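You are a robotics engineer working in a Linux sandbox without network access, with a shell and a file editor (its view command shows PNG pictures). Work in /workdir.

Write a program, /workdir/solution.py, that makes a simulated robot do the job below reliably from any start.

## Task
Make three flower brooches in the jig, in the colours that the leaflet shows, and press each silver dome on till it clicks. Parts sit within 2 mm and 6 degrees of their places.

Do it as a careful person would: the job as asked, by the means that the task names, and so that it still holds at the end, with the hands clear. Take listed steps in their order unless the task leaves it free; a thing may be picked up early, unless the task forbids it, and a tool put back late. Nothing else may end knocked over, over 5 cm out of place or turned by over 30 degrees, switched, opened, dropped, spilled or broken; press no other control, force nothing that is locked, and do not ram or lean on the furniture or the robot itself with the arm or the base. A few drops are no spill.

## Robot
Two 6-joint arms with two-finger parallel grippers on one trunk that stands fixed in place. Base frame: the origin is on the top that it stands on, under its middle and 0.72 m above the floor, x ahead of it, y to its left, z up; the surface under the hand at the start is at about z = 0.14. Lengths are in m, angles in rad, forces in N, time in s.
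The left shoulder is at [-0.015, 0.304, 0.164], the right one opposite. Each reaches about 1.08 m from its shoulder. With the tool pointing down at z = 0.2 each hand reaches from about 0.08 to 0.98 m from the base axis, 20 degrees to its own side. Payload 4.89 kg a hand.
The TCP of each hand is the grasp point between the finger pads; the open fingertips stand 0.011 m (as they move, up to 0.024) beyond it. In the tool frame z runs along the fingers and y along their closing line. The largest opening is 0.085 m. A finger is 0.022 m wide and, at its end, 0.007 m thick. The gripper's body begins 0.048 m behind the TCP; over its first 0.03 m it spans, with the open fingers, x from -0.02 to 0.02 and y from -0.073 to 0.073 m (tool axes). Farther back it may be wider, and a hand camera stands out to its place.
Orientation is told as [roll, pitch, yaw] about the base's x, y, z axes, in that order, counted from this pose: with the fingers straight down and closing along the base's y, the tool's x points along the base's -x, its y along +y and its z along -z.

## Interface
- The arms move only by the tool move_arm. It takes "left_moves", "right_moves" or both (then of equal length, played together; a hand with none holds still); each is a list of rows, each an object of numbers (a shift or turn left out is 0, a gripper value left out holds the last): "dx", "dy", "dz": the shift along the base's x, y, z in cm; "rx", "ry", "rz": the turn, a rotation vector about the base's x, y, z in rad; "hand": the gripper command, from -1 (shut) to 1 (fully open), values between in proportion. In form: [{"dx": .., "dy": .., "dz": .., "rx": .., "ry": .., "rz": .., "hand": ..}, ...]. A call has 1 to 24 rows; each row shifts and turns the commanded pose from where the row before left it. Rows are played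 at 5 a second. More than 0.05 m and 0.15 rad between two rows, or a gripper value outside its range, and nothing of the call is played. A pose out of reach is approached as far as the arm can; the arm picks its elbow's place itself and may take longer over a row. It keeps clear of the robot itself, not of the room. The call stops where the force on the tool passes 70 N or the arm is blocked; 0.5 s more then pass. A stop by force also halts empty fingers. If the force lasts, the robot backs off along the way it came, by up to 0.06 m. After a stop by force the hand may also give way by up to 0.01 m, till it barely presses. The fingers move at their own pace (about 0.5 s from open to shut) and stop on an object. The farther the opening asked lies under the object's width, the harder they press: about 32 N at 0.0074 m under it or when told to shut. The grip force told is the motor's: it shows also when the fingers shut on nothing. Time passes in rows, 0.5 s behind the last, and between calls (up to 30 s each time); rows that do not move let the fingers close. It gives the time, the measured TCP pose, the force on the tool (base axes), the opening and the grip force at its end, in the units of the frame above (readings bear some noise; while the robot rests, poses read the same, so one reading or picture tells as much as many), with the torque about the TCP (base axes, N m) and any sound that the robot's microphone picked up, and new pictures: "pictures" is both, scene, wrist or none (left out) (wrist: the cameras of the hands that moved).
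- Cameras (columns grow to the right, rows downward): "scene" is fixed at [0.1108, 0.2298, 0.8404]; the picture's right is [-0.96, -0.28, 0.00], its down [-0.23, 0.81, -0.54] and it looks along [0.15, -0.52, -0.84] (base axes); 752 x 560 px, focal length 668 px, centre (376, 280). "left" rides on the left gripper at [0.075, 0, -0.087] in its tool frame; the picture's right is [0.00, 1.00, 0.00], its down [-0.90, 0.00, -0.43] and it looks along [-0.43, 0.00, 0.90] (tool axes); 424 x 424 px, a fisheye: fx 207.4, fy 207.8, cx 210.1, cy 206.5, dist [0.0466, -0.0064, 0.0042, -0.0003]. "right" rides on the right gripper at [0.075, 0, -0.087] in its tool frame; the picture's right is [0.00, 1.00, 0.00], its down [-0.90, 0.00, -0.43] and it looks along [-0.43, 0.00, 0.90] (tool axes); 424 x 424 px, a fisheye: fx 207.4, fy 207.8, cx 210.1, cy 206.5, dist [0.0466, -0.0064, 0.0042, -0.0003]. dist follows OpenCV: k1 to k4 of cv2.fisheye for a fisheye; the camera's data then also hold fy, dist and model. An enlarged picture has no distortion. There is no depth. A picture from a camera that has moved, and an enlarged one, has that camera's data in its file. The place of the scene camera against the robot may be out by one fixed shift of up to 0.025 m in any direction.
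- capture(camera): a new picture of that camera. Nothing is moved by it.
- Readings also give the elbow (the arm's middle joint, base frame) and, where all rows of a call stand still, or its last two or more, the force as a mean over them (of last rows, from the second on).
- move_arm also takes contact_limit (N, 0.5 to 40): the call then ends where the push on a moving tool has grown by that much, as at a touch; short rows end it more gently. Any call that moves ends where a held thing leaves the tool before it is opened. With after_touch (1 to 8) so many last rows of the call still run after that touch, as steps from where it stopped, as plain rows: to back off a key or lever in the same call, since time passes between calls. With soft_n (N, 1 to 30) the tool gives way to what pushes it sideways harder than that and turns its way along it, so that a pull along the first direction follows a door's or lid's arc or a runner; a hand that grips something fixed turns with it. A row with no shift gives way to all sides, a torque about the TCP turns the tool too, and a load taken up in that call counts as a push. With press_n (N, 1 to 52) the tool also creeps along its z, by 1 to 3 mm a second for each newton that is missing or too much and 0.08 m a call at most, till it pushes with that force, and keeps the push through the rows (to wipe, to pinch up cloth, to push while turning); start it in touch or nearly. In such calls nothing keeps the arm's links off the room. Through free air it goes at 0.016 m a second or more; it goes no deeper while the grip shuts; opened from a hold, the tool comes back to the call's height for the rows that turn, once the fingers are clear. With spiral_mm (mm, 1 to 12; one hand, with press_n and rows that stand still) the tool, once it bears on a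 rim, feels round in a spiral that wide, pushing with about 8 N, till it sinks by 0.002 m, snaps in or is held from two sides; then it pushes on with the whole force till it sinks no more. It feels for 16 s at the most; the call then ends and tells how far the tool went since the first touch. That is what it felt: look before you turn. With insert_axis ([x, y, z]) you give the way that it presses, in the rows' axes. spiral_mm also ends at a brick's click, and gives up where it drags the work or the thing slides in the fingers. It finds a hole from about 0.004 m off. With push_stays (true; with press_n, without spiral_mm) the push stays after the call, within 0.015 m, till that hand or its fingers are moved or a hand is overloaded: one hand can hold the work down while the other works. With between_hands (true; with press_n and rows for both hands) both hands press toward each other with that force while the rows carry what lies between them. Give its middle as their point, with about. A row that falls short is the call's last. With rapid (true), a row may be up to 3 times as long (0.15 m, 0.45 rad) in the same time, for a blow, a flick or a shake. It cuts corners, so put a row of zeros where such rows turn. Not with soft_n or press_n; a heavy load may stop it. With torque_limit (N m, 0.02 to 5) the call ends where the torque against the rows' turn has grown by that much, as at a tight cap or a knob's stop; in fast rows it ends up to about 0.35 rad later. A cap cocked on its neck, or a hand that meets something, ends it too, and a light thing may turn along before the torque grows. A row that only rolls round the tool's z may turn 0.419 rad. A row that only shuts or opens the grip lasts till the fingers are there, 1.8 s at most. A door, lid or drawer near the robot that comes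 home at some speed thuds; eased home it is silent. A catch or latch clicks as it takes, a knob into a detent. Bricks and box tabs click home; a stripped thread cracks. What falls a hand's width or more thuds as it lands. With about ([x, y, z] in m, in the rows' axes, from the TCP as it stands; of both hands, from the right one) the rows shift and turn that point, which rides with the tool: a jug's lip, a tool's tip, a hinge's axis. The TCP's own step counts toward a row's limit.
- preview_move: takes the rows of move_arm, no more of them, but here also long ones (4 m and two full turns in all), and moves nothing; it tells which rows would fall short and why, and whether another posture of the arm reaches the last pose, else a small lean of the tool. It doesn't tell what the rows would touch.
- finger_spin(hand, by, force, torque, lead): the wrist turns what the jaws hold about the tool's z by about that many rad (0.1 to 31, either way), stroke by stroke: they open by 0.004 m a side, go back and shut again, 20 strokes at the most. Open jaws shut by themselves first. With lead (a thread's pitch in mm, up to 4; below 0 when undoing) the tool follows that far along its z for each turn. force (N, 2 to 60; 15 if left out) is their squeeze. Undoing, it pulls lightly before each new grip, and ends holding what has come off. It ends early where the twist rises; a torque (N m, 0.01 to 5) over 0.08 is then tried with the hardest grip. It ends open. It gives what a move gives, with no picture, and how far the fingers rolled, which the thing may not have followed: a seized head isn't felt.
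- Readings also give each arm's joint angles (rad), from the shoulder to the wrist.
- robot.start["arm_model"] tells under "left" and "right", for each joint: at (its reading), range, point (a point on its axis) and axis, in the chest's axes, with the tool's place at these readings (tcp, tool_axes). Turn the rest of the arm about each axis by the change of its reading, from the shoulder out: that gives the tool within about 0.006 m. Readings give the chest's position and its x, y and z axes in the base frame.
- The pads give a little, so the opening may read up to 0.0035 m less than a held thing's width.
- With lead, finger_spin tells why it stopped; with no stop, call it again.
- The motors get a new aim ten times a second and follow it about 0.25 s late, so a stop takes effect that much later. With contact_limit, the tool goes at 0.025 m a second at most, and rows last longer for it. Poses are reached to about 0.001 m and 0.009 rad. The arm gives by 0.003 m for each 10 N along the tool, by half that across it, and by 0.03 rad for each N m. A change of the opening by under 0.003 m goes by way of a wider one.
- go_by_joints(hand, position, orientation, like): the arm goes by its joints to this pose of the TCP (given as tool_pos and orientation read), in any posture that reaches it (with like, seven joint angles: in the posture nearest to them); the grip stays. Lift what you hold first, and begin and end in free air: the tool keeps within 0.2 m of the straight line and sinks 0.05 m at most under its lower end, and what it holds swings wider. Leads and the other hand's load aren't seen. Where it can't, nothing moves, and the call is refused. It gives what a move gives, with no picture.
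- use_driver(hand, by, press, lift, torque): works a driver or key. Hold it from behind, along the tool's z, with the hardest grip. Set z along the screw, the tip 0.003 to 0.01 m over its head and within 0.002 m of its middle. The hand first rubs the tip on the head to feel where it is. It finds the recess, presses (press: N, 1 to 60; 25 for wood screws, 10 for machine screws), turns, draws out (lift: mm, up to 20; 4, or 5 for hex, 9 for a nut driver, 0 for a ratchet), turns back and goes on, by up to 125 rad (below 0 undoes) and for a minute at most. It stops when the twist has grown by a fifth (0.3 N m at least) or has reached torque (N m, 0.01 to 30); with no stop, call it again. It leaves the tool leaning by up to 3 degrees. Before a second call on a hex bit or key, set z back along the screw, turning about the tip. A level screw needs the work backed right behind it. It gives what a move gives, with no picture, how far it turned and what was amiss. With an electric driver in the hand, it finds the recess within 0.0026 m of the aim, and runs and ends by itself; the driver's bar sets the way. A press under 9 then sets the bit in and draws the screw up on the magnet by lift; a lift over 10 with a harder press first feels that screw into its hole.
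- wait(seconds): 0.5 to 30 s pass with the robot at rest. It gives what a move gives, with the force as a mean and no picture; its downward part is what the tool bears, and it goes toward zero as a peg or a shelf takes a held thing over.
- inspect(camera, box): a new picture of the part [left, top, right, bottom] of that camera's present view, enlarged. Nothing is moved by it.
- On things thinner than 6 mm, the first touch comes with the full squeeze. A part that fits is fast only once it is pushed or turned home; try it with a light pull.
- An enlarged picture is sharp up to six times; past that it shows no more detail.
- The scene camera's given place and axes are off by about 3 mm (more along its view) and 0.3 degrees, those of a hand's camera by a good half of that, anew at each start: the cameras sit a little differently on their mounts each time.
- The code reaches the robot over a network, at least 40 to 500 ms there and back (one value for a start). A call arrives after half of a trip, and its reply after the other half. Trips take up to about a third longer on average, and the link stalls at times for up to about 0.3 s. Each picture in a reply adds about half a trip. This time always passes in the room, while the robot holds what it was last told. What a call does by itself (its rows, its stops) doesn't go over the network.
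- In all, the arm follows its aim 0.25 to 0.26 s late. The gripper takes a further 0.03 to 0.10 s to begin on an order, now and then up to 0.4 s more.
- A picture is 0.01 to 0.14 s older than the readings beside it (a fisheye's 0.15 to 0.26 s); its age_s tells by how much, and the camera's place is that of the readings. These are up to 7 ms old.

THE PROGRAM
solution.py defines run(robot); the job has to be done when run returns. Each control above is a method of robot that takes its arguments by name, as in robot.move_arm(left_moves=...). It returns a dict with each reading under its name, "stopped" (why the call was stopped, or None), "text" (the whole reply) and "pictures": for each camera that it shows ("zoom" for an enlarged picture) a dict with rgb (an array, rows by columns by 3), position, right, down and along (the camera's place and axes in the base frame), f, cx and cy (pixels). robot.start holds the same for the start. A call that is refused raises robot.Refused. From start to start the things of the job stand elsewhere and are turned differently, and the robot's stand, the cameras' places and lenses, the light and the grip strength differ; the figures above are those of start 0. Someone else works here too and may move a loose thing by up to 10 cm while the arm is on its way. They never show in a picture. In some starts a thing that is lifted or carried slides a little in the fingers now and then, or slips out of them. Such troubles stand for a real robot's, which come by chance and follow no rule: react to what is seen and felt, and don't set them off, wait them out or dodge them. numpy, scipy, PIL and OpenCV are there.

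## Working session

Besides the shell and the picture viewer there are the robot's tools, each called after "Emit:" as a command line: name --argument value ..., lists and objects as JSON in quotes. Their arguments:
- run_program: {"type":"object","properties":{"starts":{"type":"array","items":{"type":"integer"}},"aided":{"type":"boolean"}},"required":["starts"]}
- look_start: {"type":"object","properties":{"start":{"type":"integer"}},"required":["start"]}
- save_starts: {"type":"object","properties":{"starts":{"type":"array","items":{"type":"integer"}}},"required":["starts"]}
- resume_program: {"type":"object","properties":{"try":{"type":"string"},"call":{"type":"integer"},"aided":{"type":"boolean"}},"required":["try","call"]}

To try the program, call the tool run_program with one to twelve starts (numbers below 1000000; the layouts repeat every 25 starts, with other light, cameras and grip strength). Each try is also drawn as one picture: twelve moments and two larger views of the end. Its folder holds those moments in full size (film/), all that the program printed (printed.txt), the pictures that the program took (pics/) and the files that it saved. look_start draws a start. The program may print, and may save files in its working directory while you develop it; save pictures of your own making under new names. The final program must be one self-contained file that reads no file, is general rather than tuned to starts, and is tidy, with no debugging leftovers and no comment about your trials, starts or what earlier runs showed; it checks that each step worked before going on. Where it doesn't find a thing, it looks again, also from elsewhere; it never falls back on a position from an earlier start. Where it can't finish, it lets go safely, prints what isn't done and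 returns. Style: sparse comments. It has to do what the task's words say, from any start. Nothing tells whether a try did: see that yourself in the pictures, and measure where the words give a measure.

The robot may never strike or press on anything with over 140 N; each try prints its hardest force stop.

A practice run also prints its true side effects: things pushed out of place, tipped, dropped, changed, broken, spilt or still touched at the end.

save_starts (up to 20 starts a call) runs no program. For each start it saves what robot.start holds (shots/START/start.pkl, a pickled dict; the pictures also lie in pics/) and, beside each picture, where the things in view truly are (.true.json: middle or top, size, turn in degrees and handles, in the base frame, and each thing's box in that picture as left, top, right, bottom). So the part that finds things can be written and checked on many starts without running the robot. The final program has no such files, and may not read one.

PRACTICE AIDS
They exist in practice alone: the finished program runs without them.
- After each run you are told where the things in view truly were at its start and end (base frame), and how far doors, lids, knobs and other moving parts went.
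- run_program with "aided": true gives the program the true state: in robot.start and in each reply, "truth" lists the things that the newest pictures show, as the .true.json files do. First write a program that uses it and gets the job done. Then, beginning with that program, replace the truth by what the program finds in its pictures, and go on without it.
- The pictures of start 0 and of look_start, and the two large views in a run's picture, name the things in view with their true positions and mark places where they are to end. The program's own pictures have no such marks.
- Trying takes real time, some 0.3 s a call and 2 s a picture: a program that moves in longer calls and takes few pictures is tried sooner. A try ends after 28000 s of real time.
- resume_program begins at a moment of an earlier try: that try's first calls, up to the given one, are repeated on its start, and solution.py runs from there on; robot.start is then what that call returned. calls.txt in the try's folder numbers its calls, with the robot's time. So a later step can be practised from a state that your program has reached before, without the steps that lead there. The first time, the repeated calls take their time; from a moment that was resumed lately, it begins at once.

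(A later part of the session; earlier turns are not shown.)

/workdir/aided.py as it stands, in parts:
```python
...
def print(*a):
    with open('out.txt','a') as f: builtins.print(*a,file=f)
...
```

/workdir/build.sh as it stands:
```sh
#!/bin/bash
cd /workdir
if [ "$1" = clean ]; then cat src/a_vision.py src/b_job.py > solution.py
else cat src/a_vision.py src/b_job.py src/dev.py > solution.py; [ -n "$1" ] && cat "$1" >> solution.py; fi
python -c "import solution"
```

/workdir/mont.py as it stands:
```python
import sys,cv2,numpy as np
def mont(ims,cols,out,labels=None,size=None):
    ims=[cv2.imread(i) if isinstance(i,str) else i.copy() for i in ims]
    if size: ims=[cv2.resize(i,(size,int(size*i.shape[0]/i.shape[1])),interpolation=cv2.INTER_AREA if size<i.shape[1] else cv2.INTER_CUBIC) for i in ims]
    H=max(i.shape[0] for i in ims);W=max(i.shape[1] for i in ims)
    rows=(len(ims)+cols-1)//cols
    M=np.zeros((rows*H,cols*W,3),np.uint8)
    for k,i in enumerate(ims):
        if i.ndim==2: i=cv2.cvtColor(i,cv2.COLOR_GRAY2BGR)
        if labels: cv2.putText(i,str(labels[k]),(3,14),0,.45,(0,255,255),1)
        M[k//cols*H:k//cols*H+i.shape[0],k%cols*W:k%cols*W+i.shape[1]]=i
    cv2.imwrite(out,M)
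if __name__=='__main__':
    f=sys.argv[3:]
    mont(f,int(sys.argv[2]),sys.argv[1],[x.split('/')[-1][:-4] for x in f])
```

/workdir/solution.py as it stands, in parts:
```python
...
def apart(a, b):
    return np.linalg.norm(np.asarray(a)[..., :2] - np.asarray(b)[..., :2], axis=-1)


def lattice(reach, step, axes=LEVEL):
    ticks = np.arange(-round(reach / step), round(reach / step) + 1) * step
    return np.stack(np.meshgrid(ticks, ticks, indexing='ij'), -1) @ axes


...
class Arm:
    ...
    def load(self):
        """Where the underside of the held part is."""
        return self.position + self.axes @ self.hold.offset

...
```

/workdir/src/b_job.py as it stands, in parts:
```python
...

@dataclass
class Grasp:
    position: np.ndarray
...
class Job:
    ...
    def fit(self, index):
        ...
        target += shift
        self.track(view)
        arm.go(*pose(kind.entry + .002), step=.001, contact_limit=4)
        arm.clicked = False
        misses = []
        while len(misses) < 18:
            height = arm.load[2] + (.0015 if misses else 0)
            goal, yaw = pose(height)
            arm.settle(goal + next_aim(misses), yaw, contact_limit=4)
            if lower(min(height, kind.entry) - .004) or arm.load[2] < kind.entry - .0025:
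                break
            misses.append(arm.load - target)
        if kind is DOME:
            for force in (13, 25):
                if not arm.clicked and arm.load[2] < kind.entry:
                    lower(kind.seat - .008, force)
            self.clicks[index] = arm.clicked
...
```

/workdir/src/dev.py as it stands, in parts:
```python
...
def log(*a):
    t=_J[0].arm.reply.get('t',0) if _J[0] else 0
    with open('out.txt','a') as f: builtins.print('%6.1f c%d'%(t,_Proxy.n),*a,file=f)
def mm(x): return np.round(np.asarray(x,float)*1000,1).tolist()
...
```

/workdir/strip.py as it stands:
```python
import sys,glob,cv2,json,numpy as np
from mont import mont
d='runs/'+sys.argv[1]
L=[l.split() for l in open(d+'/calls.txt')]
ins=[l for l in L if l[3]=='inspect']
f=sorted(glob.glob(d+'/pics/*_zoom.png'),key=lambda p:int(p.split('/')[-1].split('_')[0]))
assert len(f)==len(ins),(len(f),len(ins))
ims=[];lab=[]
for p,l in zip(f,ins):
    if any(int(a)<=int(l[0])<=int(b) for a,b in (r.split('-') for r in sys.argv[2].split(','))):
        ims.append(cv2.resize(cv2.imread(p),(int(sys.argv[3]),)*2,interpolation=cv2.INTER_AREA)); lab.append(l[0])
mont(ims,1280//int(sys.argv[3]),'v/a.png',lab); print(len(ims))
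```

View /workdir/v/a.png

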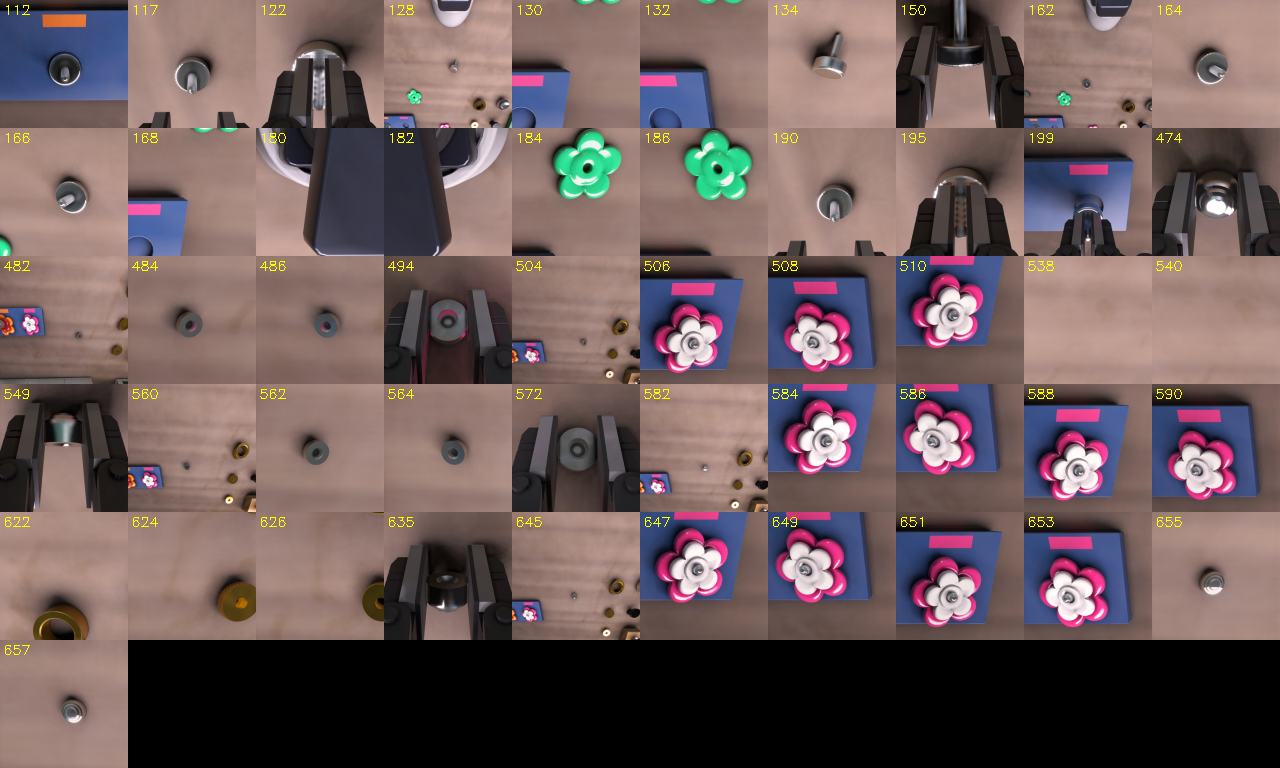

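```bash
cd /workdir && python strip.py 031_start2713 366-392,452-474,492-515,536-556,596-622,636-660 128
```

```text
37
```

View /workdir/v/a.png

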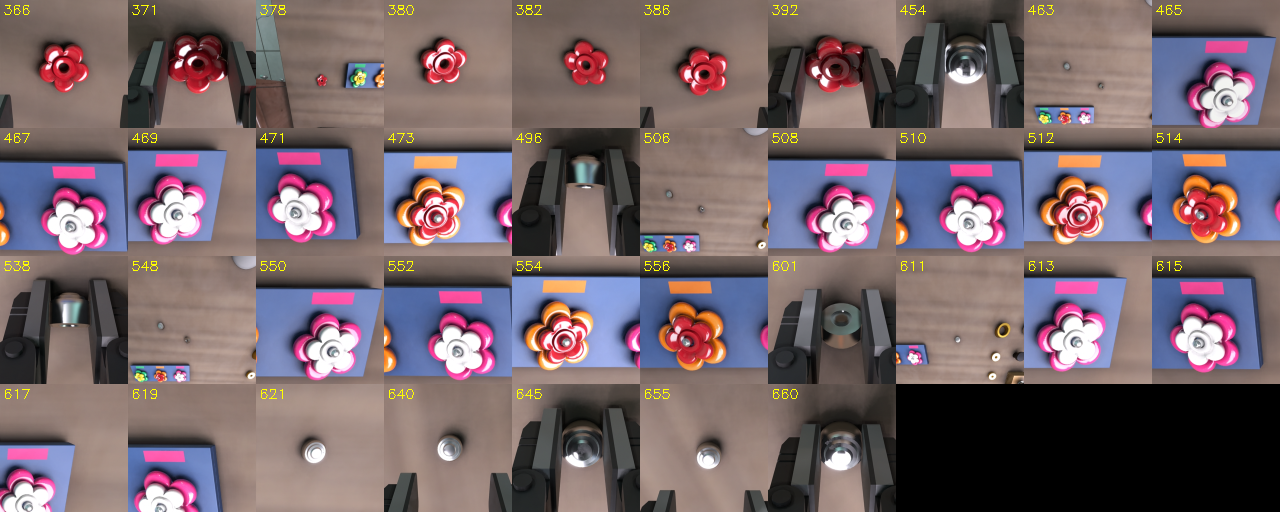

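```bash
cd /workdir && for s in 2102 2406 2508 2918; do echo $s; awk '{printf "%s", substr($4,1,1)} END{print ""}' runs/031_start$s/calls.txt | python -c "
import sys,re
s=sys.stdin.read().strip()
print(re.sub(r'(.)\1{2,}',lambda m:'%s%d '%(m[1],len(m[0])),s))"; done; python strip.py 031_start2918 322-350 160
```

```text
2102
m3 i10 mi10 mi6 mi5 mi6 mi7 mimimimmimimi4 pmmim5 im3 im56 ipm3 im6 im6 pmmim4 im3 im28 ipmmim4 im3 im42 ipm3 im4 im6 pmmim4 im3 im9 ipm3 im4 im4 im14 ipm3 im5 im4 im7 ipm3 im4 im6 pm3 im4 im4 im11 ipm3 im4 im4 im8 ipmmim4 im6 pmmim5 im3 im7 ipm3 im5 im4 im10 ipmmim6 im6 pmmim4 im3 im11 ipm3 im6 im4 im9 imimimimm
2406
m3 i14 mi7 mi6 miimi5 mi4 mimimimmimimi3 pmmim4 im6 pmmim4 im3 im43 ipmmim4 im3 im72 ipmmim4 im3 im23 ipm3 im4 im6 pmmim5 im3 im20 ipm3 im4 im4 im20 ipm3 im8 im4 im8 ipm3 im5 im4 im12 ipmmim4 im6 pmmim4 im3 im8 ipm3 im8 im4 im12 ipmmim4 im6 pm3 im7 im4 im10 ipmmim4 im3 im12 ipm3 im5 im4 im9 ipmmim5 im3 im8 imimimimm
2508
m3 i12 mi8 mi5 mi5 mi5 mi4 mimimimmimimiipmmim6 im6 pmmim4 im3 im8 ipmmim4 im3 im26 ipm3 im4 im6 pmmim5 im3 im68 ipm3 im4 im4 im10 ipm3 im4 im4 im13 ipm3 im4 im4 im11 ipmmim4 im6 pmmim7 im3 im10 ipmmim4 im6 pmmim6 im3 im13 ipmmim7 im6 pmmim4 im3 im13 ipm3 im7 pm3 immiipmmim5 im3 im9 ipm3 im4 im4 im12 ipm3 im4 im6 pmmim4 im3 im12 imimimimm
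2918
m3 i10 mi9 mi3 mi7 mi5 mi6 mimimimmimimiipmmim8 pmmimmiipmmim4 im6 pmmim5 im3 im10 ipm3 im4 im4 im16 ipm3 im4 im4 im11 ipm3 im4 im4 im12 ipm3 im4 im4 im12 ipmmim5 im3 im9 ipmmim5 im6 pmmim5 im3 im7 ipm3 im4 im6 pmmipmmim4 im6 imimipmmim4 im3 im9 ipm3 im4 im6 pmmim5 im3 im13 ipm3 im5 im6 pmmim4 im3 im8 ipm3 im4 im4 im11 ippm3 im5 im6 pmmim4 im3 im8 imimimimm
7
```

View /workdir/v/a.png

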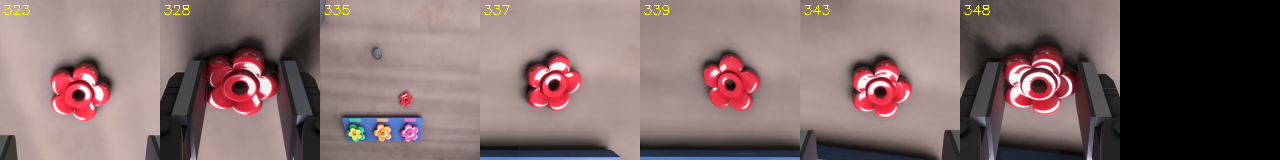

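```bash
cd /workdir && cp solution.py old/solution_clean_031.py && cat >> src/dev.py <<'E'
_na=next_aim
def next_aim(misses,play=.0007):
    r=_na(misses,play)
    if misses: log('  miss',len(misses),mm(misses[-1]),'next',mm(r[:2]))
    return r
E
./build.sh
```

```text
(no output)
```

Emit:
run_program --starts '[2102,2406,2508]'

```text
start 2102: the program ran to its end; ended at 754 s after 629 calls; force stops 0; side effects: none; picture: runs/032_start2102/film.png
truly, at the start (base frame, m): brooch back middle [0.312, -0.144, 0.016], turned -31.0 degrees; large flower button middle [0.416, -0.221, 0.004], turned 19.0 degrees; small flower button middle [0.17, -0.387, 0.004], turned 4.0 degrees; brooch back middle [0.166, -0.136, 0.016], turned 177.0 degrees; large flower button middle [0.445, -0.107, 0.004], turned -178.0 degrees; small flower button middle [0.327, -0.555, 0.004], turned -176.0 degrees; brooch back middle [0.141, -0.184, 0.016], turned -36.0 degrees; large flower button middle [0.139, -0.311, 0.004], turned 70.0 degrees; small flower button middle [0.209, -0.577, 0.004], turned -176.0 degrees; centre dome middle [0.423, -0.353, 0.006], turned -156.0 degrees; centre dome middle [0.476, -0.19, 0.006], turned -73.0 degrees; centre dome middle [0.217, -0.49, 0.006], turned -13.0 degrees; brooch leaflet middle [0.611, -0.32, 0.133], turned -92.0 degrees; thumb nut middle [0.41, 0.0, 0.008], turned 180.0 degrees; press spindle middle [0.425, 0.095, 0.044], turned 180.0 degrees; spindle block middle [0.425, 0.095, 0.02], turned -90.0 degrees
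truly, at the end (base frame, m): brooch back middle [0.334, -0.431, 0.026], turned -63.0 degrees; large flower button middle [0.336, -0.28, 0.023], turned -20.0 degrees; small flower button middle [0.336, -0.28, 0.031], turned -19.0 degrees; large flower button middle [0.332, -0.356, 0.023], turned -163.0 degrees; small flower button middle [0.333, -0.356, 0.031], turned -163.0 degrees; large flower button middle [0.334, -0.43, 0.023], turned 51.0 degrees; small flower button middle [0.333, -0.432, 0.031], turned -91.0 degrees; centre dome middle [0.334, -0.431, 0.041], turned -168.0 degrees; centre dome middle [0.335, -0.279, 0.041], turned -106.0 degrees; centre dome middle [0.334, -0.356, 0.041], turned 11.0 degrees; brooch jig middle [0.327, -0.355, 0.008], turned -90.0 degrees; brooch leaflet middle [0.611, -0.32, 0.133], turned -92.0 degrees; press bridge middle [0.42, 0.425, 0.01], turned -90.0 degrees; ram plate middle [0.335, 0.425, 0.006], turned -90.0 degrees; thumb nut middle [0.335, 0.0, 0.008], turned 180.0 degrees; thumb nut middle [0.41, 0.0, 0.008], turned 180.0 degrees
truly, parts that move: top chest drawer slides from 0 (shut) to 313 (open) mm: 0 at the start, 0 to 0 on the way, 0 at the end
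calls 629 pics 123 cpu 23 layers [4, 4, 4]

start 2406: the program ran to its end; ended at 578 s after 492 calls; force stops 0; side effects: none; picture: runs/032_start2406/film.png
truly, at the start (base frame, m): brooch back middle [0.303, -0.083, 0.016], turned 60.0 degrees; large flower button middle [0.432, -0.207, 0.004], turned 81.0 degrees; small flower button middle [0.309, -0.416, 0.004], turned -60.0 degrees; brooch back middle [0.215, -0.453, 0.016], turned 176.0 degrees; large flower button middle [0.438, -0.103, 0.004], turned -122.0 degrees; small flower button middle [0.465, -0.425, 0.004], turned 94.0 degrees; brooch back middle [0.054, -0.162, 0.016], turned 133.0 degrees; large flower button middle [0.315, -0.018, 0.004], turned 83.0 degrees; small flower button middle [0.249, -0.336, 0.004], turned 159.0 degrees; centre dome middle [0.207, -0.095, 0.006], turned 172.0 degrees; centre dome middle [0.361, -0.405, 0.006], turned -112.0 degrees; centre dome middle [0.449, -0.289, 0.006], turned -89.0 degrees; top chest drawer middle [0.473, -0.87, 0.014], slid to 0.0 (shut 0.0, open 0.313); brooch leaflet middle [0.621, -0.295, 0.133], turned -90.0 degrees; hand vacuum middle [0.63, -0.869, 0.216], turned -86.0 degrees; thumb nut middle [0.41, 0.1, 0.008], turned -180.0 degrees
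truly, at the end (base frame, m): brooch back middle [0.335, -0.256, 0.026], turned 12.0 degrees; large flower button middle [0.336, -0.18, 0.023], turned 56.0 degrees; small flower button middle [0.335, -0.181, 0.031], turned -18.0 degrees; brooch back middle [0.334, -0.331, 0.026], turned -168.0 degrees; large flower button middle [0.334, -0.256, 0.023], turned -162.0 degrees; small flower button middle [0.334, -0.255, 0.031], turned 126.0 degrees; large flower button middle [0.335, -0.33, 0.023], turned 53.0 degrees; small flower button middle [0.333, -0.33, 0.031], turned 127.0 degrees; centre dome middle [0.335, -0.181, 0.041], turned 106.0 degrees; centre dome middle [0.334, -0.331, 0.041], turned -111.0 degrees; centre dome middle [0.335, -0.256, 0.041], turned -108.0 degrees; brooch jig middle [0.327, -0.255, 0.008], turned -90.0 degrees; brooch leaflet middle [0.621, -0.295, 0.133], turned -90.0 degrees; press bridge middle [0.42, 0.525, 0.01], turned -90.0 degrees; ram plate middle [0.335, 0.525, 0.006], turned -90.0 degrees; die spring middle [0.25, 0.475, 0.026], turned -90.0 degrees
truly, parts that move: top chest drawer slides from 0 (shut) to 313 (open) mm: 0 at the start, 0 to 0 on the way, 0 at the end
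calls 492 pics 110 cpu 20 layers [4, 4, 4]

start 2508: the program ran to its end; ended at 734 s after 502 calls; force stops 0; side effects: none; picture: runs/032_start2508/film.png
truly, at the start (base frame, m): brooch back middle [0.246, -0.361, 0.016], turned -57.0 degrees; large flower button middle [0.567, -0.018, 0.004], turned 29.0 degrees; small flower button middle [0.3, -0.401, 0.004], turned 0.0 degrees; brooch back middle [0.363, -0.42, 0.016], turned 136.0 degrees; large flower button middle [0.423, -0.133, 0.004], turned -42.0 degrees; small flower button middle [0.219, -0.28, 0.004], turned -176.0 degrees; brooch back middle [0.106, -0.308, 0.016], turned 176.0 degrees; large flower button middle [0.326, -0.012, 0.004], turned -175.0 degrees; small flower button middle [0.213, -0.204, 0.004], turned -159.0 degrees; centre dome middle [0.421, -0.289, 0.006], turned -143.0 degrees; centre dome middle [0.427, -0.21, 0.006], turned -36.0 degrees; centre dome middle [0.104, -0.169, 0.006], turned -7.0 degrees; thumb nut middle [0.41, 0.1, 0.008], turned -180.0 degrees; press spindle middle [0.425, 0.195, 0.044], turned -180.0 degrees; thumb nut middle [0.335, 0.1, 0.008], turned -180.0 degrees; top chest drawer middle [0.473, -0.87, 0.014], slid to 0.0 (shut 0.0, open 0.313)
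truly, at the end (base frame, m): brooch back middle [0.334, -0.256, 0.026], turned -80.0 degrees; large flower button middle [0.336, -0.18, 0.023], turned 53.0 degrees; small flower button middle [0.335, -0.181, 0.031], turned -20.0 degrees; brooch back middle [0.334, -0.329, 0.026], turned 132.0 degrees; large flower button middle [0.334, -0.257, 0.023], turned -93.0 degrees; small flower button middle [0.334, -0.255, 0.031], turned 123.0 degrees; large flower button middle [0.334, -0.328, 0.023], turned 124.0 degrees; small flower button middle [0.333, -0.329, 0.031], turned -165.0 degrees; centre dome middle [0.334, -0.329, 0.041], turned -163.0 degrees; centre dome middle [0.334, -0.256, 0.041], turned -68.0 degrees; centre dome middle [0.335, -0.181, 0.041], turned -89.0 degrees; brooch jig middle [0.327, -0.255, 0.008], turned -90.0 degrees; brooch leaflet middle [0.616, -0.3, 0.133], turned -92.0 degrees; press bridge middle [0.42, 0.525, 0.01], turned -90.0 degrees; ram plate middle [0.335, 0.525, 0.006], turned -90.0 degrees; die spring middle [0.25, 0.475, 0.026], turned -90.0 degrees
truly, parts that move: top chest drawer slides from 0 (shut) to 313 (open) mm: 0 at the start, 0 to 0 on the way, 0 at the end
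calls 502 pics 113 cpu 21 layers [4, 4, 4]
```

```bash
cd /workdir && ./build.sh clean && for s in 2102 2406 2508; do echo "== $s"; grep -E "find_jig \(" runs/032_start$s/out.txt | cut -c1-150; python - $s <<'E'
import sys,re
cur=''
for l in open('/workdir/runs/032_start%s/out.txt'%sys.argv[1]):
    l=l.strip()
    if '=====' in l:
        if 'large flower 1' in l: break
        print(cur); cur=l.split('=====')[1]
    elif '< seize' in l: cur+=' off'+l[l.rindex('['):]
    elif ' jig [' in l: cur+=' jig'+l.split('jig')[1]
    elif ' miss ' in l: cur+=' m'+l[l.index('['):l.index(']')+1].replace(' ','')
    elif 'let go at' in l: cur+=' LET'+l[l.index('['):l.index(']')+1]
    elif 'FAIL' in l: cur+=' FAIL'
    elif 'fit sits' in l: cur+=' sits'+l[l.index(' d ['):]
print(cur)
E
done | cut -c1-700
```

```text
== 2102
  57.8 c62 < find_jig (True, [326.8, -356.4, 0.0], np.float64(-0.0007), [0.3, -0.2, 0.7, -3.9, 1.0, -0.5], ['b', 'b', 'b', 'd', 'd', 'd', 'lg', 'lo', 

 back 0 off[311.4, -145.4, 35.4], 0.0219, '') FAIL
 back 0 FAIL
 back 0 off[-0.5, 0.0, 35.5]) jig [0.2, 0.2] s0.59 m[-0.5,0.1,15.0] m[0.3,-0.0,15.8] m[-1.1,-1.1,15.9] m[-0.5,1.1,14.8] m[-0.0,-1.0,16.1] m[1.3,-0.0,15.9] m[-0.2,1.0,15.3] m[1.4,1.1,16.0] m[0.5,-0.2,15.9] m[0.5,-0.2,15.9] LET[332.2, -430.8, 10.9] jig [-0.1, 0.1] s0.81 sits d [0.0, -0.5, 0.0]
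 back 1 off[-13.6, 0.0, 34.9]) LET[240.3, -180.0, 0.1]
 back 1 off[0.2, 0.0, 35.5]) jig [0.4, 0.0] s0.62 m[-0.4,0.5,15.2] m[-0.3,0.1,15.3] m[1.8,-0.1,15.8] m[0.2,0.4,15.5] m[0.2,-1.2,15.8] m[0.6,-0.6,15.9] m[-1.2,-1.2,15.7] m[-0.4,1.5,14.9] m[0.9,1.8,15.9] m[-0.5,0.1,15.0] m[0.1,-0.0,15.6] m[-0.3,0.3,15.3] m[0.7,0.5,15.9] m[-1.8,0.6,14.7] m[-2.1,0.6,14.5] m[-0.5,-1.3,15.7] m[-1.3,0.4,14.9] FAIL LET[250.9, -190.4, -0.1] jig [0.5, -0.3] s0.86
 back 1 off[0.0, 0.0, 34.6]) jig [-0.5, 0.0] s0.66 m[0.4,0.3,15.5] m[-0.2,-0.4,16.1] m[-0.2,-0.4,16.1] LET[333.0, -355.9, 10.6] jig [0.5, 0.9] s0.77 sits d [0.2, -0.6, 0.0]
 back 2 off[-0.2, 0.0, 35.4]) jig [0.2, -0.2] s0.61 m[0.9,-0.3,15.9] m[-0.3,0.6,15.2] m[-0.4,-0.6,16.0] m[0.9,0.4,15.8] m[-1.5,-0.3,15.9] m[0.6,-0.6,15.9] m[1.0,1.5,15.9] m[-0.1,1.8,15.5] m[-0.1,1.8,15.5] LET[332.9, -281.0, 10.5] jig [0.0, 0.2] s0.78 sits d [0.3, -0.6, 0.0]
 large flower 0 off[-6.6, -0.5, 26.0]) LET[190.6, -160.7, -0.3]
 large flower 0 off[0.8, -1.6, 23.3]) jig [0.0, 0.4] s0.43 LET[333.5, -431.5, 19.4] jig [-0.1, 0.2] s0.61 sits d [0.7, 0.1, 0.0] yaw -0.6 sits d [0.7, 0.1, 0.0] yaw -0.6
== 2406
  50.6 c58 < find_jig (True, [328.2, -256.1, 0.0], np.float64(-0.0032), [-0.3, -0.5, 0.5, -1.0, -4.4, -0.3], ['b', 'b', 'b', 'd', 'd', 'd', 'lg', 'lo'

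 back 0 off[-18.1, 0.0, 32.0]) LET[233.3, -182.7, -0.1]
 back 0 off[0.6, 0.0, 34.7]) jig [0.7, 0.7] s0.60 LET[334.8, -330.0, 11.6] jig [0.0, 0.3] s0.79 sits d [0.7, 0.4, 0.0]
 back 1 off[0.4, 0.0, 35.1]) jig [0.1, 0.3] s0.58 m[0.0,0.4,15.0] m[0.0,0.4,15.0] LET[334.7, -255.8, 10.0] jig [-0.1, 0.5] s0.79 sits d [0.6, -0.7, 0.0]
 back 2 off[54.3, -162.1, 36.9], 0.022, '') FAIL
 back 2 FAIL
 back 2 off[-16.1, 0.0, 33.5]) LET[120.2, -129.8, 0.0]
 back 2 off[-0.8, 0.0, 34.3]) jig [0.1, 0.7] s0.62 m[-0.6,-0.6,15.3] m[0.7,1.7,16.0] m[-0.6,1.1,15.0] m[0.6,-0.0,16.2] m[0.4,0.5,16.0] m[1.2,-0.7,16.0] m[-1.0,1.4,15.1] m[-0.5,-0.5,15.4] m[-0.0,-1.8,16.0] m[-0.0,-1.8,16.0] LET[333.8, -180.1, 10.2] jig [-0.2, 0.8] s0.81 sits d [0.0, 0.0, 0.0]
 large flower 0 off[0.6, -2.8, 22.5]) jig [0.3, 0.3] s0.57 LET[335.1, -330.6, 22.1] jig [0.7, 0.1] s0.65 sits d [1.4, -0.6, 0.0] yaw -2.6 sits d [1.4, -0.6, 0.0] yaw -2.6
== 2508
  73.3 c62 < find_jig (True, [328.0, -255.8, 0.0], np.float64(0.0003), [0.3, 0.3, -0.6, -3.1, 2.3, -0.3], ['b', 'b', 'b', 'd', 'd', 'd', 'lg', 'lo', '

 back 0 off[-17.0, 0.0, 33.7]) LET[187.6, -119.3, 0.0]
 back 0 off[0.0, 0.0, 34.9]) jig [0.1, 0.0] s0.64 LET[334.6, -330.8, 9.8] jig [-0.1, -0.1] s0.83 sits d [-0.5, -0.5, 0.0]
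 back 1 off[1.0, 0.0, 35.2]) jig [-0.2, -0.2] s0.64 m[-1.0,0.2,14.5] m[0.3,-0.7,15.9] m[-0.4,0.5,15.1] m[1.3,0.0,15.9] m[0.1,1.5,15.7] m[0.9,-0.2,15.9] m[-0.6,-0.1,15.0] m[0.2,0.9,15.6] m[-1.4,-1.3,16.0] m[0.6,-1.7,15.9] m[-1.6,0.2,14.5] m[-1.6,0.2,14.5] LET[333.9, -255.9, 10.0] jig [0.1, -0.2] s0.80 sits d [0.7, -0.8, 0.0]
 back 2 off[-20.3, 0.0, 30.6]) LET[170.0, -118.0, 0.1]
 back 2 off[-0.7, 0.0, 35.3]) jig [0.0, 0.1] s0.60 LET[334.3, -180.4, 10.4] jig [-0.1, 0.1] s0.81 sits d [0.6, -0.5, 0.0]
 large flower 0 off[-0.1, -0.5, 22.1]) jig [0.5, 0.0] s0.54 LET[334.2, -330.1, 20.9] jig [-0.4, -0.1] s0.63 sits d [1.1, 1.2, 0.0] yaw -2.2 sits d [1.1, 1.2, 0.0] yaw -2.2
```

```bash
cd /workdir && cat > t27.py <<'E'
import re,glob,numpy as np,pickle
fits=[]
for d in sorted(glob.glob('runs/0[123]*_start*')):
    if d[5:8] not in('015','016','022','023','028','032'): continue
    try: out=open(d+'/out.txt').read().split('\n'); mv=open(d+'/moves.txt').read().split('\n')
    except: continue
    M={}
    for l in mv:
        if l:
            p=l.split(); m=re.findall(r'\[([^\]]*)\]',l)
            M[int(p[0])]=(p[1],p[2],np.array([float(x) for x in m[0].split(',')]),'changed by as much' in l,[float(x) for x in m[2].split(',')])
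    kind=None
    for i,l in enumerate(out):
        if '=====' in l: kind=l.split('=====')[1].split()[0]
        if '> fit' in l:
            c0=int(l.split()[1][1:])
            end=next((k for k in out[i+1:] if 'let go at' in k or '< fit' in k),None)
            if not end: continue
            c1=int(end.split()[1][1:])
            S=[(c,M[c][2],M[c][3],M[c-1][2] if c-1 in M else M[c][2],M[c][4]) for c in range(c0,c1+1) if c in M and M[c][0] in('<genexpr>',) ]
            fits.append((d[5:],kind,'let go' in end,S))
pickle.dump(fits,open('fits.pkl','wb'))
for kind in('back','large','small','dome'):
    F=[f for f in fits if f[1]==kind]
    n=[max(0,len(f[3])-(4 if kind=='dome' else 3)) for f in F]
    print(kind,len(F),np.bincount(n),'fails',sum(not f[2] for f in F))
    k=0
    for f,m in zip(F,n):
        if m>=1 and f[2] and k<22:
            S=f[3]; ok=S[m][1]; k+=1
            if kind=='back' or m>1: print('  ',f[0],'ok-first',(ok-S[0][1])[:2].round(1),' '.join('%.1f:%.1f'%(np.linalg.norm((s[1]-ok)[:2]),s[1][2]-max(t[1][2] for t in S[:m])) for s in S[:m]))
E
python t27.py | cut -c1-220
```

```text
back 125 [52 16  8 31 10  0  0  1  2  3  0  1  0  0  0  0  1] fails 29
   015_start1 ok-first [-0.1  0.1] 0.1:-0.1 0.1:0.0 0.2:-0.1 0.3:-0.1
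   015_start11 ok-first [-0.2  0.1] 0.2:-0.1 0.2:-0.2 0.4:0.0
   015_start11 ok-first [ 0.2 -0.3] 0.4:0.0 0.6:-0.4
   015_start12 ok-first [-0.7 -0.6] 0.9:-0.7 0.6:0.0
   015_start12 ok-first [-0.1  0.1] 0.1:-0.2 0.6:-0.5 0.5:-0.2 0.4:0.0
   015_start12 ok-first [ 1.  -0.1] 1.0:-0.8 0.9:0.0
   015_start13 ok-first [-0.1  0.3] 0.3:-0.6 0.1:-0.7 0.7:0.0
   015_start13 ok-first [0.1 0.5] 0.5:0.0
   015_start13 ok-first [-0.1  0.5] 0.5:0.0
   015_start14 ok-first [-0.8  0.4] 0.9:0.0
   015_start14 ok-first [-0.3  1.2] 1.2:0.0
   015_start14 ok-first [0.1 0.2] 0.2:0.0 0.7:0.0 0.6:-0.1 0.4:-0.1
   015_start16 ok-first [0.4 0. ] 0.4:0.0 0.6:-0.1 0.6:0.0 0.4:-0.1
   015_start16 ok-first [ 0.8 -0.1] 0.8:0.0 1.0:-0.5 0.6:-0.8
   015_start17 ok-first [0.1 0.4] 0.4:0.0
   015_start17 ok-first [-0.7  0.1] 0.7:0.0
   015_start22 ok-first [-0.2  0.4] 0.4:-0.1 0.4:-0.8 0.6:0.0 0.7:-0.2
   015_start22 ok-first [-2.1 -0.2] 2.1:0.0 1.3:-0.8 1.2:-1.1 0.8:-0.4
   015_start4 ok-first [0.1 0. ] 0.1:-1.0 1.4:-0.3 0.9:0.0 0.1:-1.3
   015_start6 ok-first [-0.5 -0.6] 0.8:-1.0 0.6:-0.5 1.3:0.0 0.9:-0.3
   015_start6 ok-first [-0.8  0.4] 0.9:-0.4 0.8:-0.5 1.0:-0.5 1.9:0.0
   016_start10 ok-first [ 0.5 -2.6] 2.6:0.0 1.0:-1.3 1.1:-1.1 1.4:-0.7
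large 96 [90  3  1  0  2] fails 0
   015_start1 ok-first [0.1 0.8] 0.8:-0.5 1.2:0.0
   015_start22 ok-first [-0.9  0.5] 1.0:-0.5 1.4:-0.2 1.2:0.0 1.0:-0.4
   015_start4 ok-first [-1.6 -0.3] 1.6:-0.5 1.9:-0.5 1.9:-0.1 1.3:0.0
small 96 [95  1] fails 0
dome 94 [94] fails 0
```

```bash
cd /workdir && cat > t28.py <<'E'
import re,glob,numpy as np,pickle
seqs=[]
for d in sorted(glob.glob('runs/0[123]*_start*')):
    if d[5:8] not in('022','023','024','025','028','032'): continue
    try: out=open(d+'/out.txt').read().split('\n'); mv=open(d+'/moves.txt').read().split('\n')
    except: continue
    M={}
    for l in mv:
        if l:
            p=l.split(); m=re.findall(r'\[([^\]]*)\]',l)
            M[int(p[0])]=(p[1],p[2],np.array([float(x) for x in m[0].split(',')]),'changed by as much' in l,[float(x) for x in m[2].split(',')])
    for i,l in enumerate(out):
        if '=====' in l: kind=l.split('=====')[1].split()[0]
        if '< seize (True' in l: off=[float(x) for x in l[l.rindex('[')+1:l.rindex(']')].split(',')]
        if '> fit' in l and kind=='back':
            c0=int(l.split()[1][1:])
            end=next((k for k in out[i+1:] if 'let go at' in k or '< fit' in k),None)
            if not end or 'LOST' in end: continue
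            c1=int(end.split()[1][1:])
            S=[M[c] for c in range(c0,c1+1) if c in M and M[c][0]=='<genexpr>']
            P=np.array([s[2]-[0,0,off[2]] for s in S])
            k=next((j for j,p in enumerate(P) if p[2]<13.5),None)
            seqs.append((d[5:],P[:k] if k is not None else P,P[k] if k is not None else None))
pickle.dump(seqs,open('seqs.pkl','wb'))
print(len(seqs),np.bincount([len(s[1]) for s in seqs]))
for n,m,ok in seqs:
    if len(m) and ok is not None: print(n,'ok-first',(ok-m[0])[:2].round(1),' '.join('%.1f:%.1f'%(np.linalg.norm((p-ok)[:2]),p[2]) for p in m))
E
python t28.py | cut -c1-200
```

```text
64 [44  9  2  1  0  0  0  1  1  3  0  2  0  0  0  0  0  0  0  1]
023_start105 ok-first [ 0.1 -0.3] 0.3:14.8
023_start208 ok-first [-1.5  0.1] 1.5:14.9
023_start311 ok-first [-0.1  0.7] 0.7:15.5 1.2:15.5 1.6:15.2
023_start413 ok-first [-0.3  0.9] 0.9:15.1 0.6:15.0
023_start52 ok-first [ 0.9 -0.6] 1.1:15.2 2.1:16.0 1.0:15.4 0.6:14.9 2.2:15.7 1.6:15.8 2.1:15.9
023_start52 ok-first [-0.2 -1. ] 1.0:16.1
023_start52 ok-first [ 1.2 -1.6] 2.0:16.0
023_start624 ok-first [-1.2  0.1] 1.2:14.9
023_start731 ok-first [-0.4  0.8] 0.9:15.0
023_start731 ok-first [-1.4  0.1] 1.4:15.2 2.8:15.7 1.8:15.5 1.3:15.2 0.8:14.4 3.0:15.6 3.0:15.8 1.8:15.5 2.1:15.6
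028_start940 ok-first [ 0.3 -0.3] 0.4:13.5
028_start940 ok-first [ 1.4 -1.1] 1.8:15.9
032_start2102 ok-first [-2.   0.8] 2.2:15.0 2.8:15.8 2.6:15.9 1.9:14.8 3.1:16.1 3.7:15.9 2.4:15.3 3.8:16.0 3.2:15.9
032_start2102 ok-first [-1.3  0.6] 1.4:15.5 1.5:16.1
032_start2102 ok-first [-2.4  0.8] 2.5:15.9 1.2:15.2 1.9:16.0 2.5:15.8 0.8:15.9 2.6:15.9 2.6:15.9 1.8:15.5
032_start2406 ok-first [-0.9 -0.1] 0.9:15.0
032_start2406 ok-first [-2.   0.5] 2.1:15.3 3.8:16.0 2.3:15.0 3.2:16.2 3.1:16.0 4.0:16.0 2.1:15.1 2.4:15.4 3.1:16.0
032_start2508 ok-first [-0.2  0.1] 0.2:14.5 1.9:15.9 1.1:15.1 2.4:15.9 1.5:15.7 2.3:15.9 0.8:15.0 1.6:15.6 1.7:16.0 2.8:15.9 0.4:14.5
```

```bash
cd /workdir && cat > t29.py <<'E'
import pickle,numpy as np
from solution import lattice,apart,next_aim as old
def new(misses, entry=.016, play=.0007, chamfer=.0022, s=.0004, prior=2.5):
    spots = lattice(5 * play, play / 3).reshape(-1, 3)
    odds = np.exp(-(apart(spots, (0, 0)) / (prior * play)) ** 2)
    tops = [np.full(len(spots), entry)]
    for miss in misses:
        odds *= 1 - .9 * np.exp(-(apart(spots, miss) / play) ** 2)
        tops.append(miss[2] + np.maximum(chamfer - apart(spots, miss), 0))
    odds /= (1 + ((tops - np.mean(tops, 0)) / s) ** 2).prod(0)
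    return spots[odds.argmax()]
seqs=pickle.load(open('seqs.pkl','rb'))
if __name__=='__main__':
  for n,m,ok in seqs:
    if len(m)>=3:
        o=m[0]*[1,1,0]
        M=[(p-o)/1000 for p in m]
        print(n,'ok',None if ok is None else (ok-o)[:2].round(1),'new',' '.join('(%.1f,%.1f)'%tuple(1000*new(M[:k])[:2]) for k in range(1,min(len(M),9)+1)))
  # closed-loop simulation
  rng=np.random.default_rng(0)
  def sim(f,sig,zs,ch=.0022,ok=.00065):
    c=np.append(rng.normal(0,sig,2),0); top=.0159+rng.normal(0,zs); M=[]
    while len(M)<18:
        p=f(M)+np.append(rng.normal(0,.0004,2),0); d=apart(p,c)
        if d<ok: break
        z=top-max(0,ch-d)+rng.normal(0,.00025)
        if rng.random()<.1: z=top+rng.normal(0,.0002)
        M.append(p+[rng.normal(0,.0002),rng.normal(0,.0002),z])
    return len(M)
  for sig,zs,ch in((.0005,.0002,.0022),(.0013,.0002,.0022),(.0013,.001,.0022),(.001,.001,.0012),(.0013,.0002,.003)):
    for name,f in(('old',old),('new',new),('new.3',lambda M:new(M,s=.0003)),('p2',lambda M:new(M,prior=2))):
        r=np.array([sim(f,sig,zs,ch) for _ in range(300)]); print(sig,zs,ch,name,r.mean().round(1),(r>=18).mean().round(3),end=' | ')
    print()
E
python t29.py
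```

```text
023_start311 ok [-0.1  0.7] new (-1.4,-0.7) (1.2,0.9) (-1.4,0.9)
023_start52 ok [ 0.9 -0.6] new (-0.9,-0.9) (0.9,-0.9) (0.7,-1.2) (1.2,-0.9) (1.2,-1.2) (1.4,-0.9) (1.4,-0.9)
023_start52 ok None new (-1.4,-1.2) (0.2,-1.9) (0.2,-1.9) (-1.6,-1.2) (-1.6,-1.2) (-1.6,-1.2) (-1.9,-0.7) (-2.1,0.2) (-2.1,0.2)
023_start731 ok [-1.4  0.1] new (-0.9,-0.9) (-0.7,-1.2) (-0.7,-1.2) (-1.4,0.5) (-1.4,0.2) (-1.6,0.2) (-1.6,0.2) (-1.6,0.2) (-1.6,0.2)
032_start2102 ok [-2.   0.8] new (-1.2,0.0) (-1.2,-0.2) (-0.9,0.7) (-1.2,0.7) (-1.2,0.7) (-1.2,0.7) (-1.2,0.7) (-1.2,0.7) (-1.2,0.7)
032_start2102 ok None new (-0.9,-0.9) (-1.2,0.5) (0.9,0.9) (-1.2,0.7) (-1.4,0.5) (-1.4,0.2) (-1.4,0.5) (-1.4,0.5) (-1.4,0.5)
032_start2102 ok [-2.4  0.8] new (-1.9,-0.2) (-1.9,-0.2) (-0.2,1.9) (-0.9,2.3) (-0.9,2.3) (-0.9,2.3) (-2.1,2.1) (2.1,0.0)
032_start2406 ok [-2.   0.5] new (-1.2,-0.7) (0.0,-1.4) (-0.9,0.9) (-0.9,0.9) (-0.9,0.9) (-0.9,0.9) (-1.2,0.9) (-0.9,0.9) (-1.2,0.9)
032_start2508 ok [-0.2  0.1] new (-0.7,-0.5) (-0.7,-0.5) (-0.2,0.7) (-0.2,0.7) (-0.7,0.2) (-0.7,0.0) (-0.7,0.2) (-0.7,0.2) (-0.7,0.5)
0.0005 0.0002 0.0022 old 2.1 0.01 | 0.0005 0.0002 0.0022 new 1.9 0.0 | 0.0005 0.0002 0.0022 new.3 2.1 0.003 | 0.0005 0.0002 0.0022 p2 1.7 0.0 | 
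0.0013 0.0002 0.0022 old 9.5 0.317 | 0.0013 0.0002 0.0022 new 4.5 0.017 | 0.0013 0.0002 0.0022 new.3 4.4 0.02 | 0.0013 0.0002 0.0022 p2 4.9 0.023 | 
0.0013 0.001 0.0022 old 9.5 0.337 | 0.0013 0.001 0.0022 new 4.9 0.017 | 0.0013 0.001 0.0022 new.3 5.3 0.013 | 0.0013 0.001 0.0022 p2 5.3 0.04 | 
0.001 0.001 0.0012 old 6.7 0.16 | 0.001 0.001 0.0012 new 8.1 0.293 | 0.001 0.001 0.0012 new.3 10.0 0.407 | 0.001 0.001 0.0012 p2 7.8 0.227 | 
0.0013 0.0002 0.003 old 9.6 0.337 | 0.0013 0.0002 0.003 new 5.6 0.02 | 0.0013 0.0002 0.003 new.3 5.7 0.027 | 0.0013 0.0002 0.003 p2 6.0 0.013 | 
```

```bash
cd /workdir && cp src/b_job.py old/b_job_031.py && python - <<'E'
p='src/b_job.py'
s=open(p).read()
a=s.index('def next_aim'); b=s.index('@dataclass\nclass Grasp')
s=s[:a]+'''def next_aim(misses, rim, play=.0007, chamfer=.0022):
    """The likeliest place of a hole, given where a part has met its rim: the nearer it was, the deeper it sank."""
    spots = lattice(5 * play, play / 3).reshape(-1, 3)
    odds = np.exp(-(apart(spots, (0, 0)) / (2.5 * play)) ** 2)
    rims = [np.full(len(spots), rim)]
    for miss in misses:
        odds *= 1 - .9 * np.exp(-(apart(spots, miss) / play) ** 2)
        rims.append(miss[2] + np.maximum(chamfer - apart(spots, miss), 0))
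    odds /= (1 + ((rims - np.mean(rims, 0)) / .0004) ** 2).prod(0)
    return spots[odds.argmax()]


'''+s[b:]
assert s.count('next_aim(misses)')==2
s=s.replace('next_aim(misses)','next_aim(misses, kind.entry)')
open(p,'w').write(s)
p='src/dev.py'
s=open(p).read()
s=s.replace('def next_aim(misses,play=.0007):\n    r=_na(misses,play)','def next_aim(misses,rim):\n    r=_na(misses,rim)')
open(p,'w').write(s)
E
./build.sh && awk 'length>120' src/b_job.py; cat > miss.py <<'E'
import sys,re,glob
for f in sorted(glob.glob('/workdir/runs/%s_*/out.txt'%sys.argv[1])):
    print(f.split('/')[3]); cur=''; last=None
    for l in list(open(f))+['===== end']:
        l=l.strip()
        if '=====' in l:
            if ' m[' in cur or 'FAIL' in cur: print('  ',cur[:400])
            cur=l.split('=====')[1]; last=None
        elif ' miss ' in l:
            m=' m'+l[l.index('['):l.index(']')+1].replace(' ','')
            if m!=last: cur+=m
            last=m
        elif '< fit' in l or '< sits' in l: cur+=' FAIL'
E
```

```text
(no output)
```

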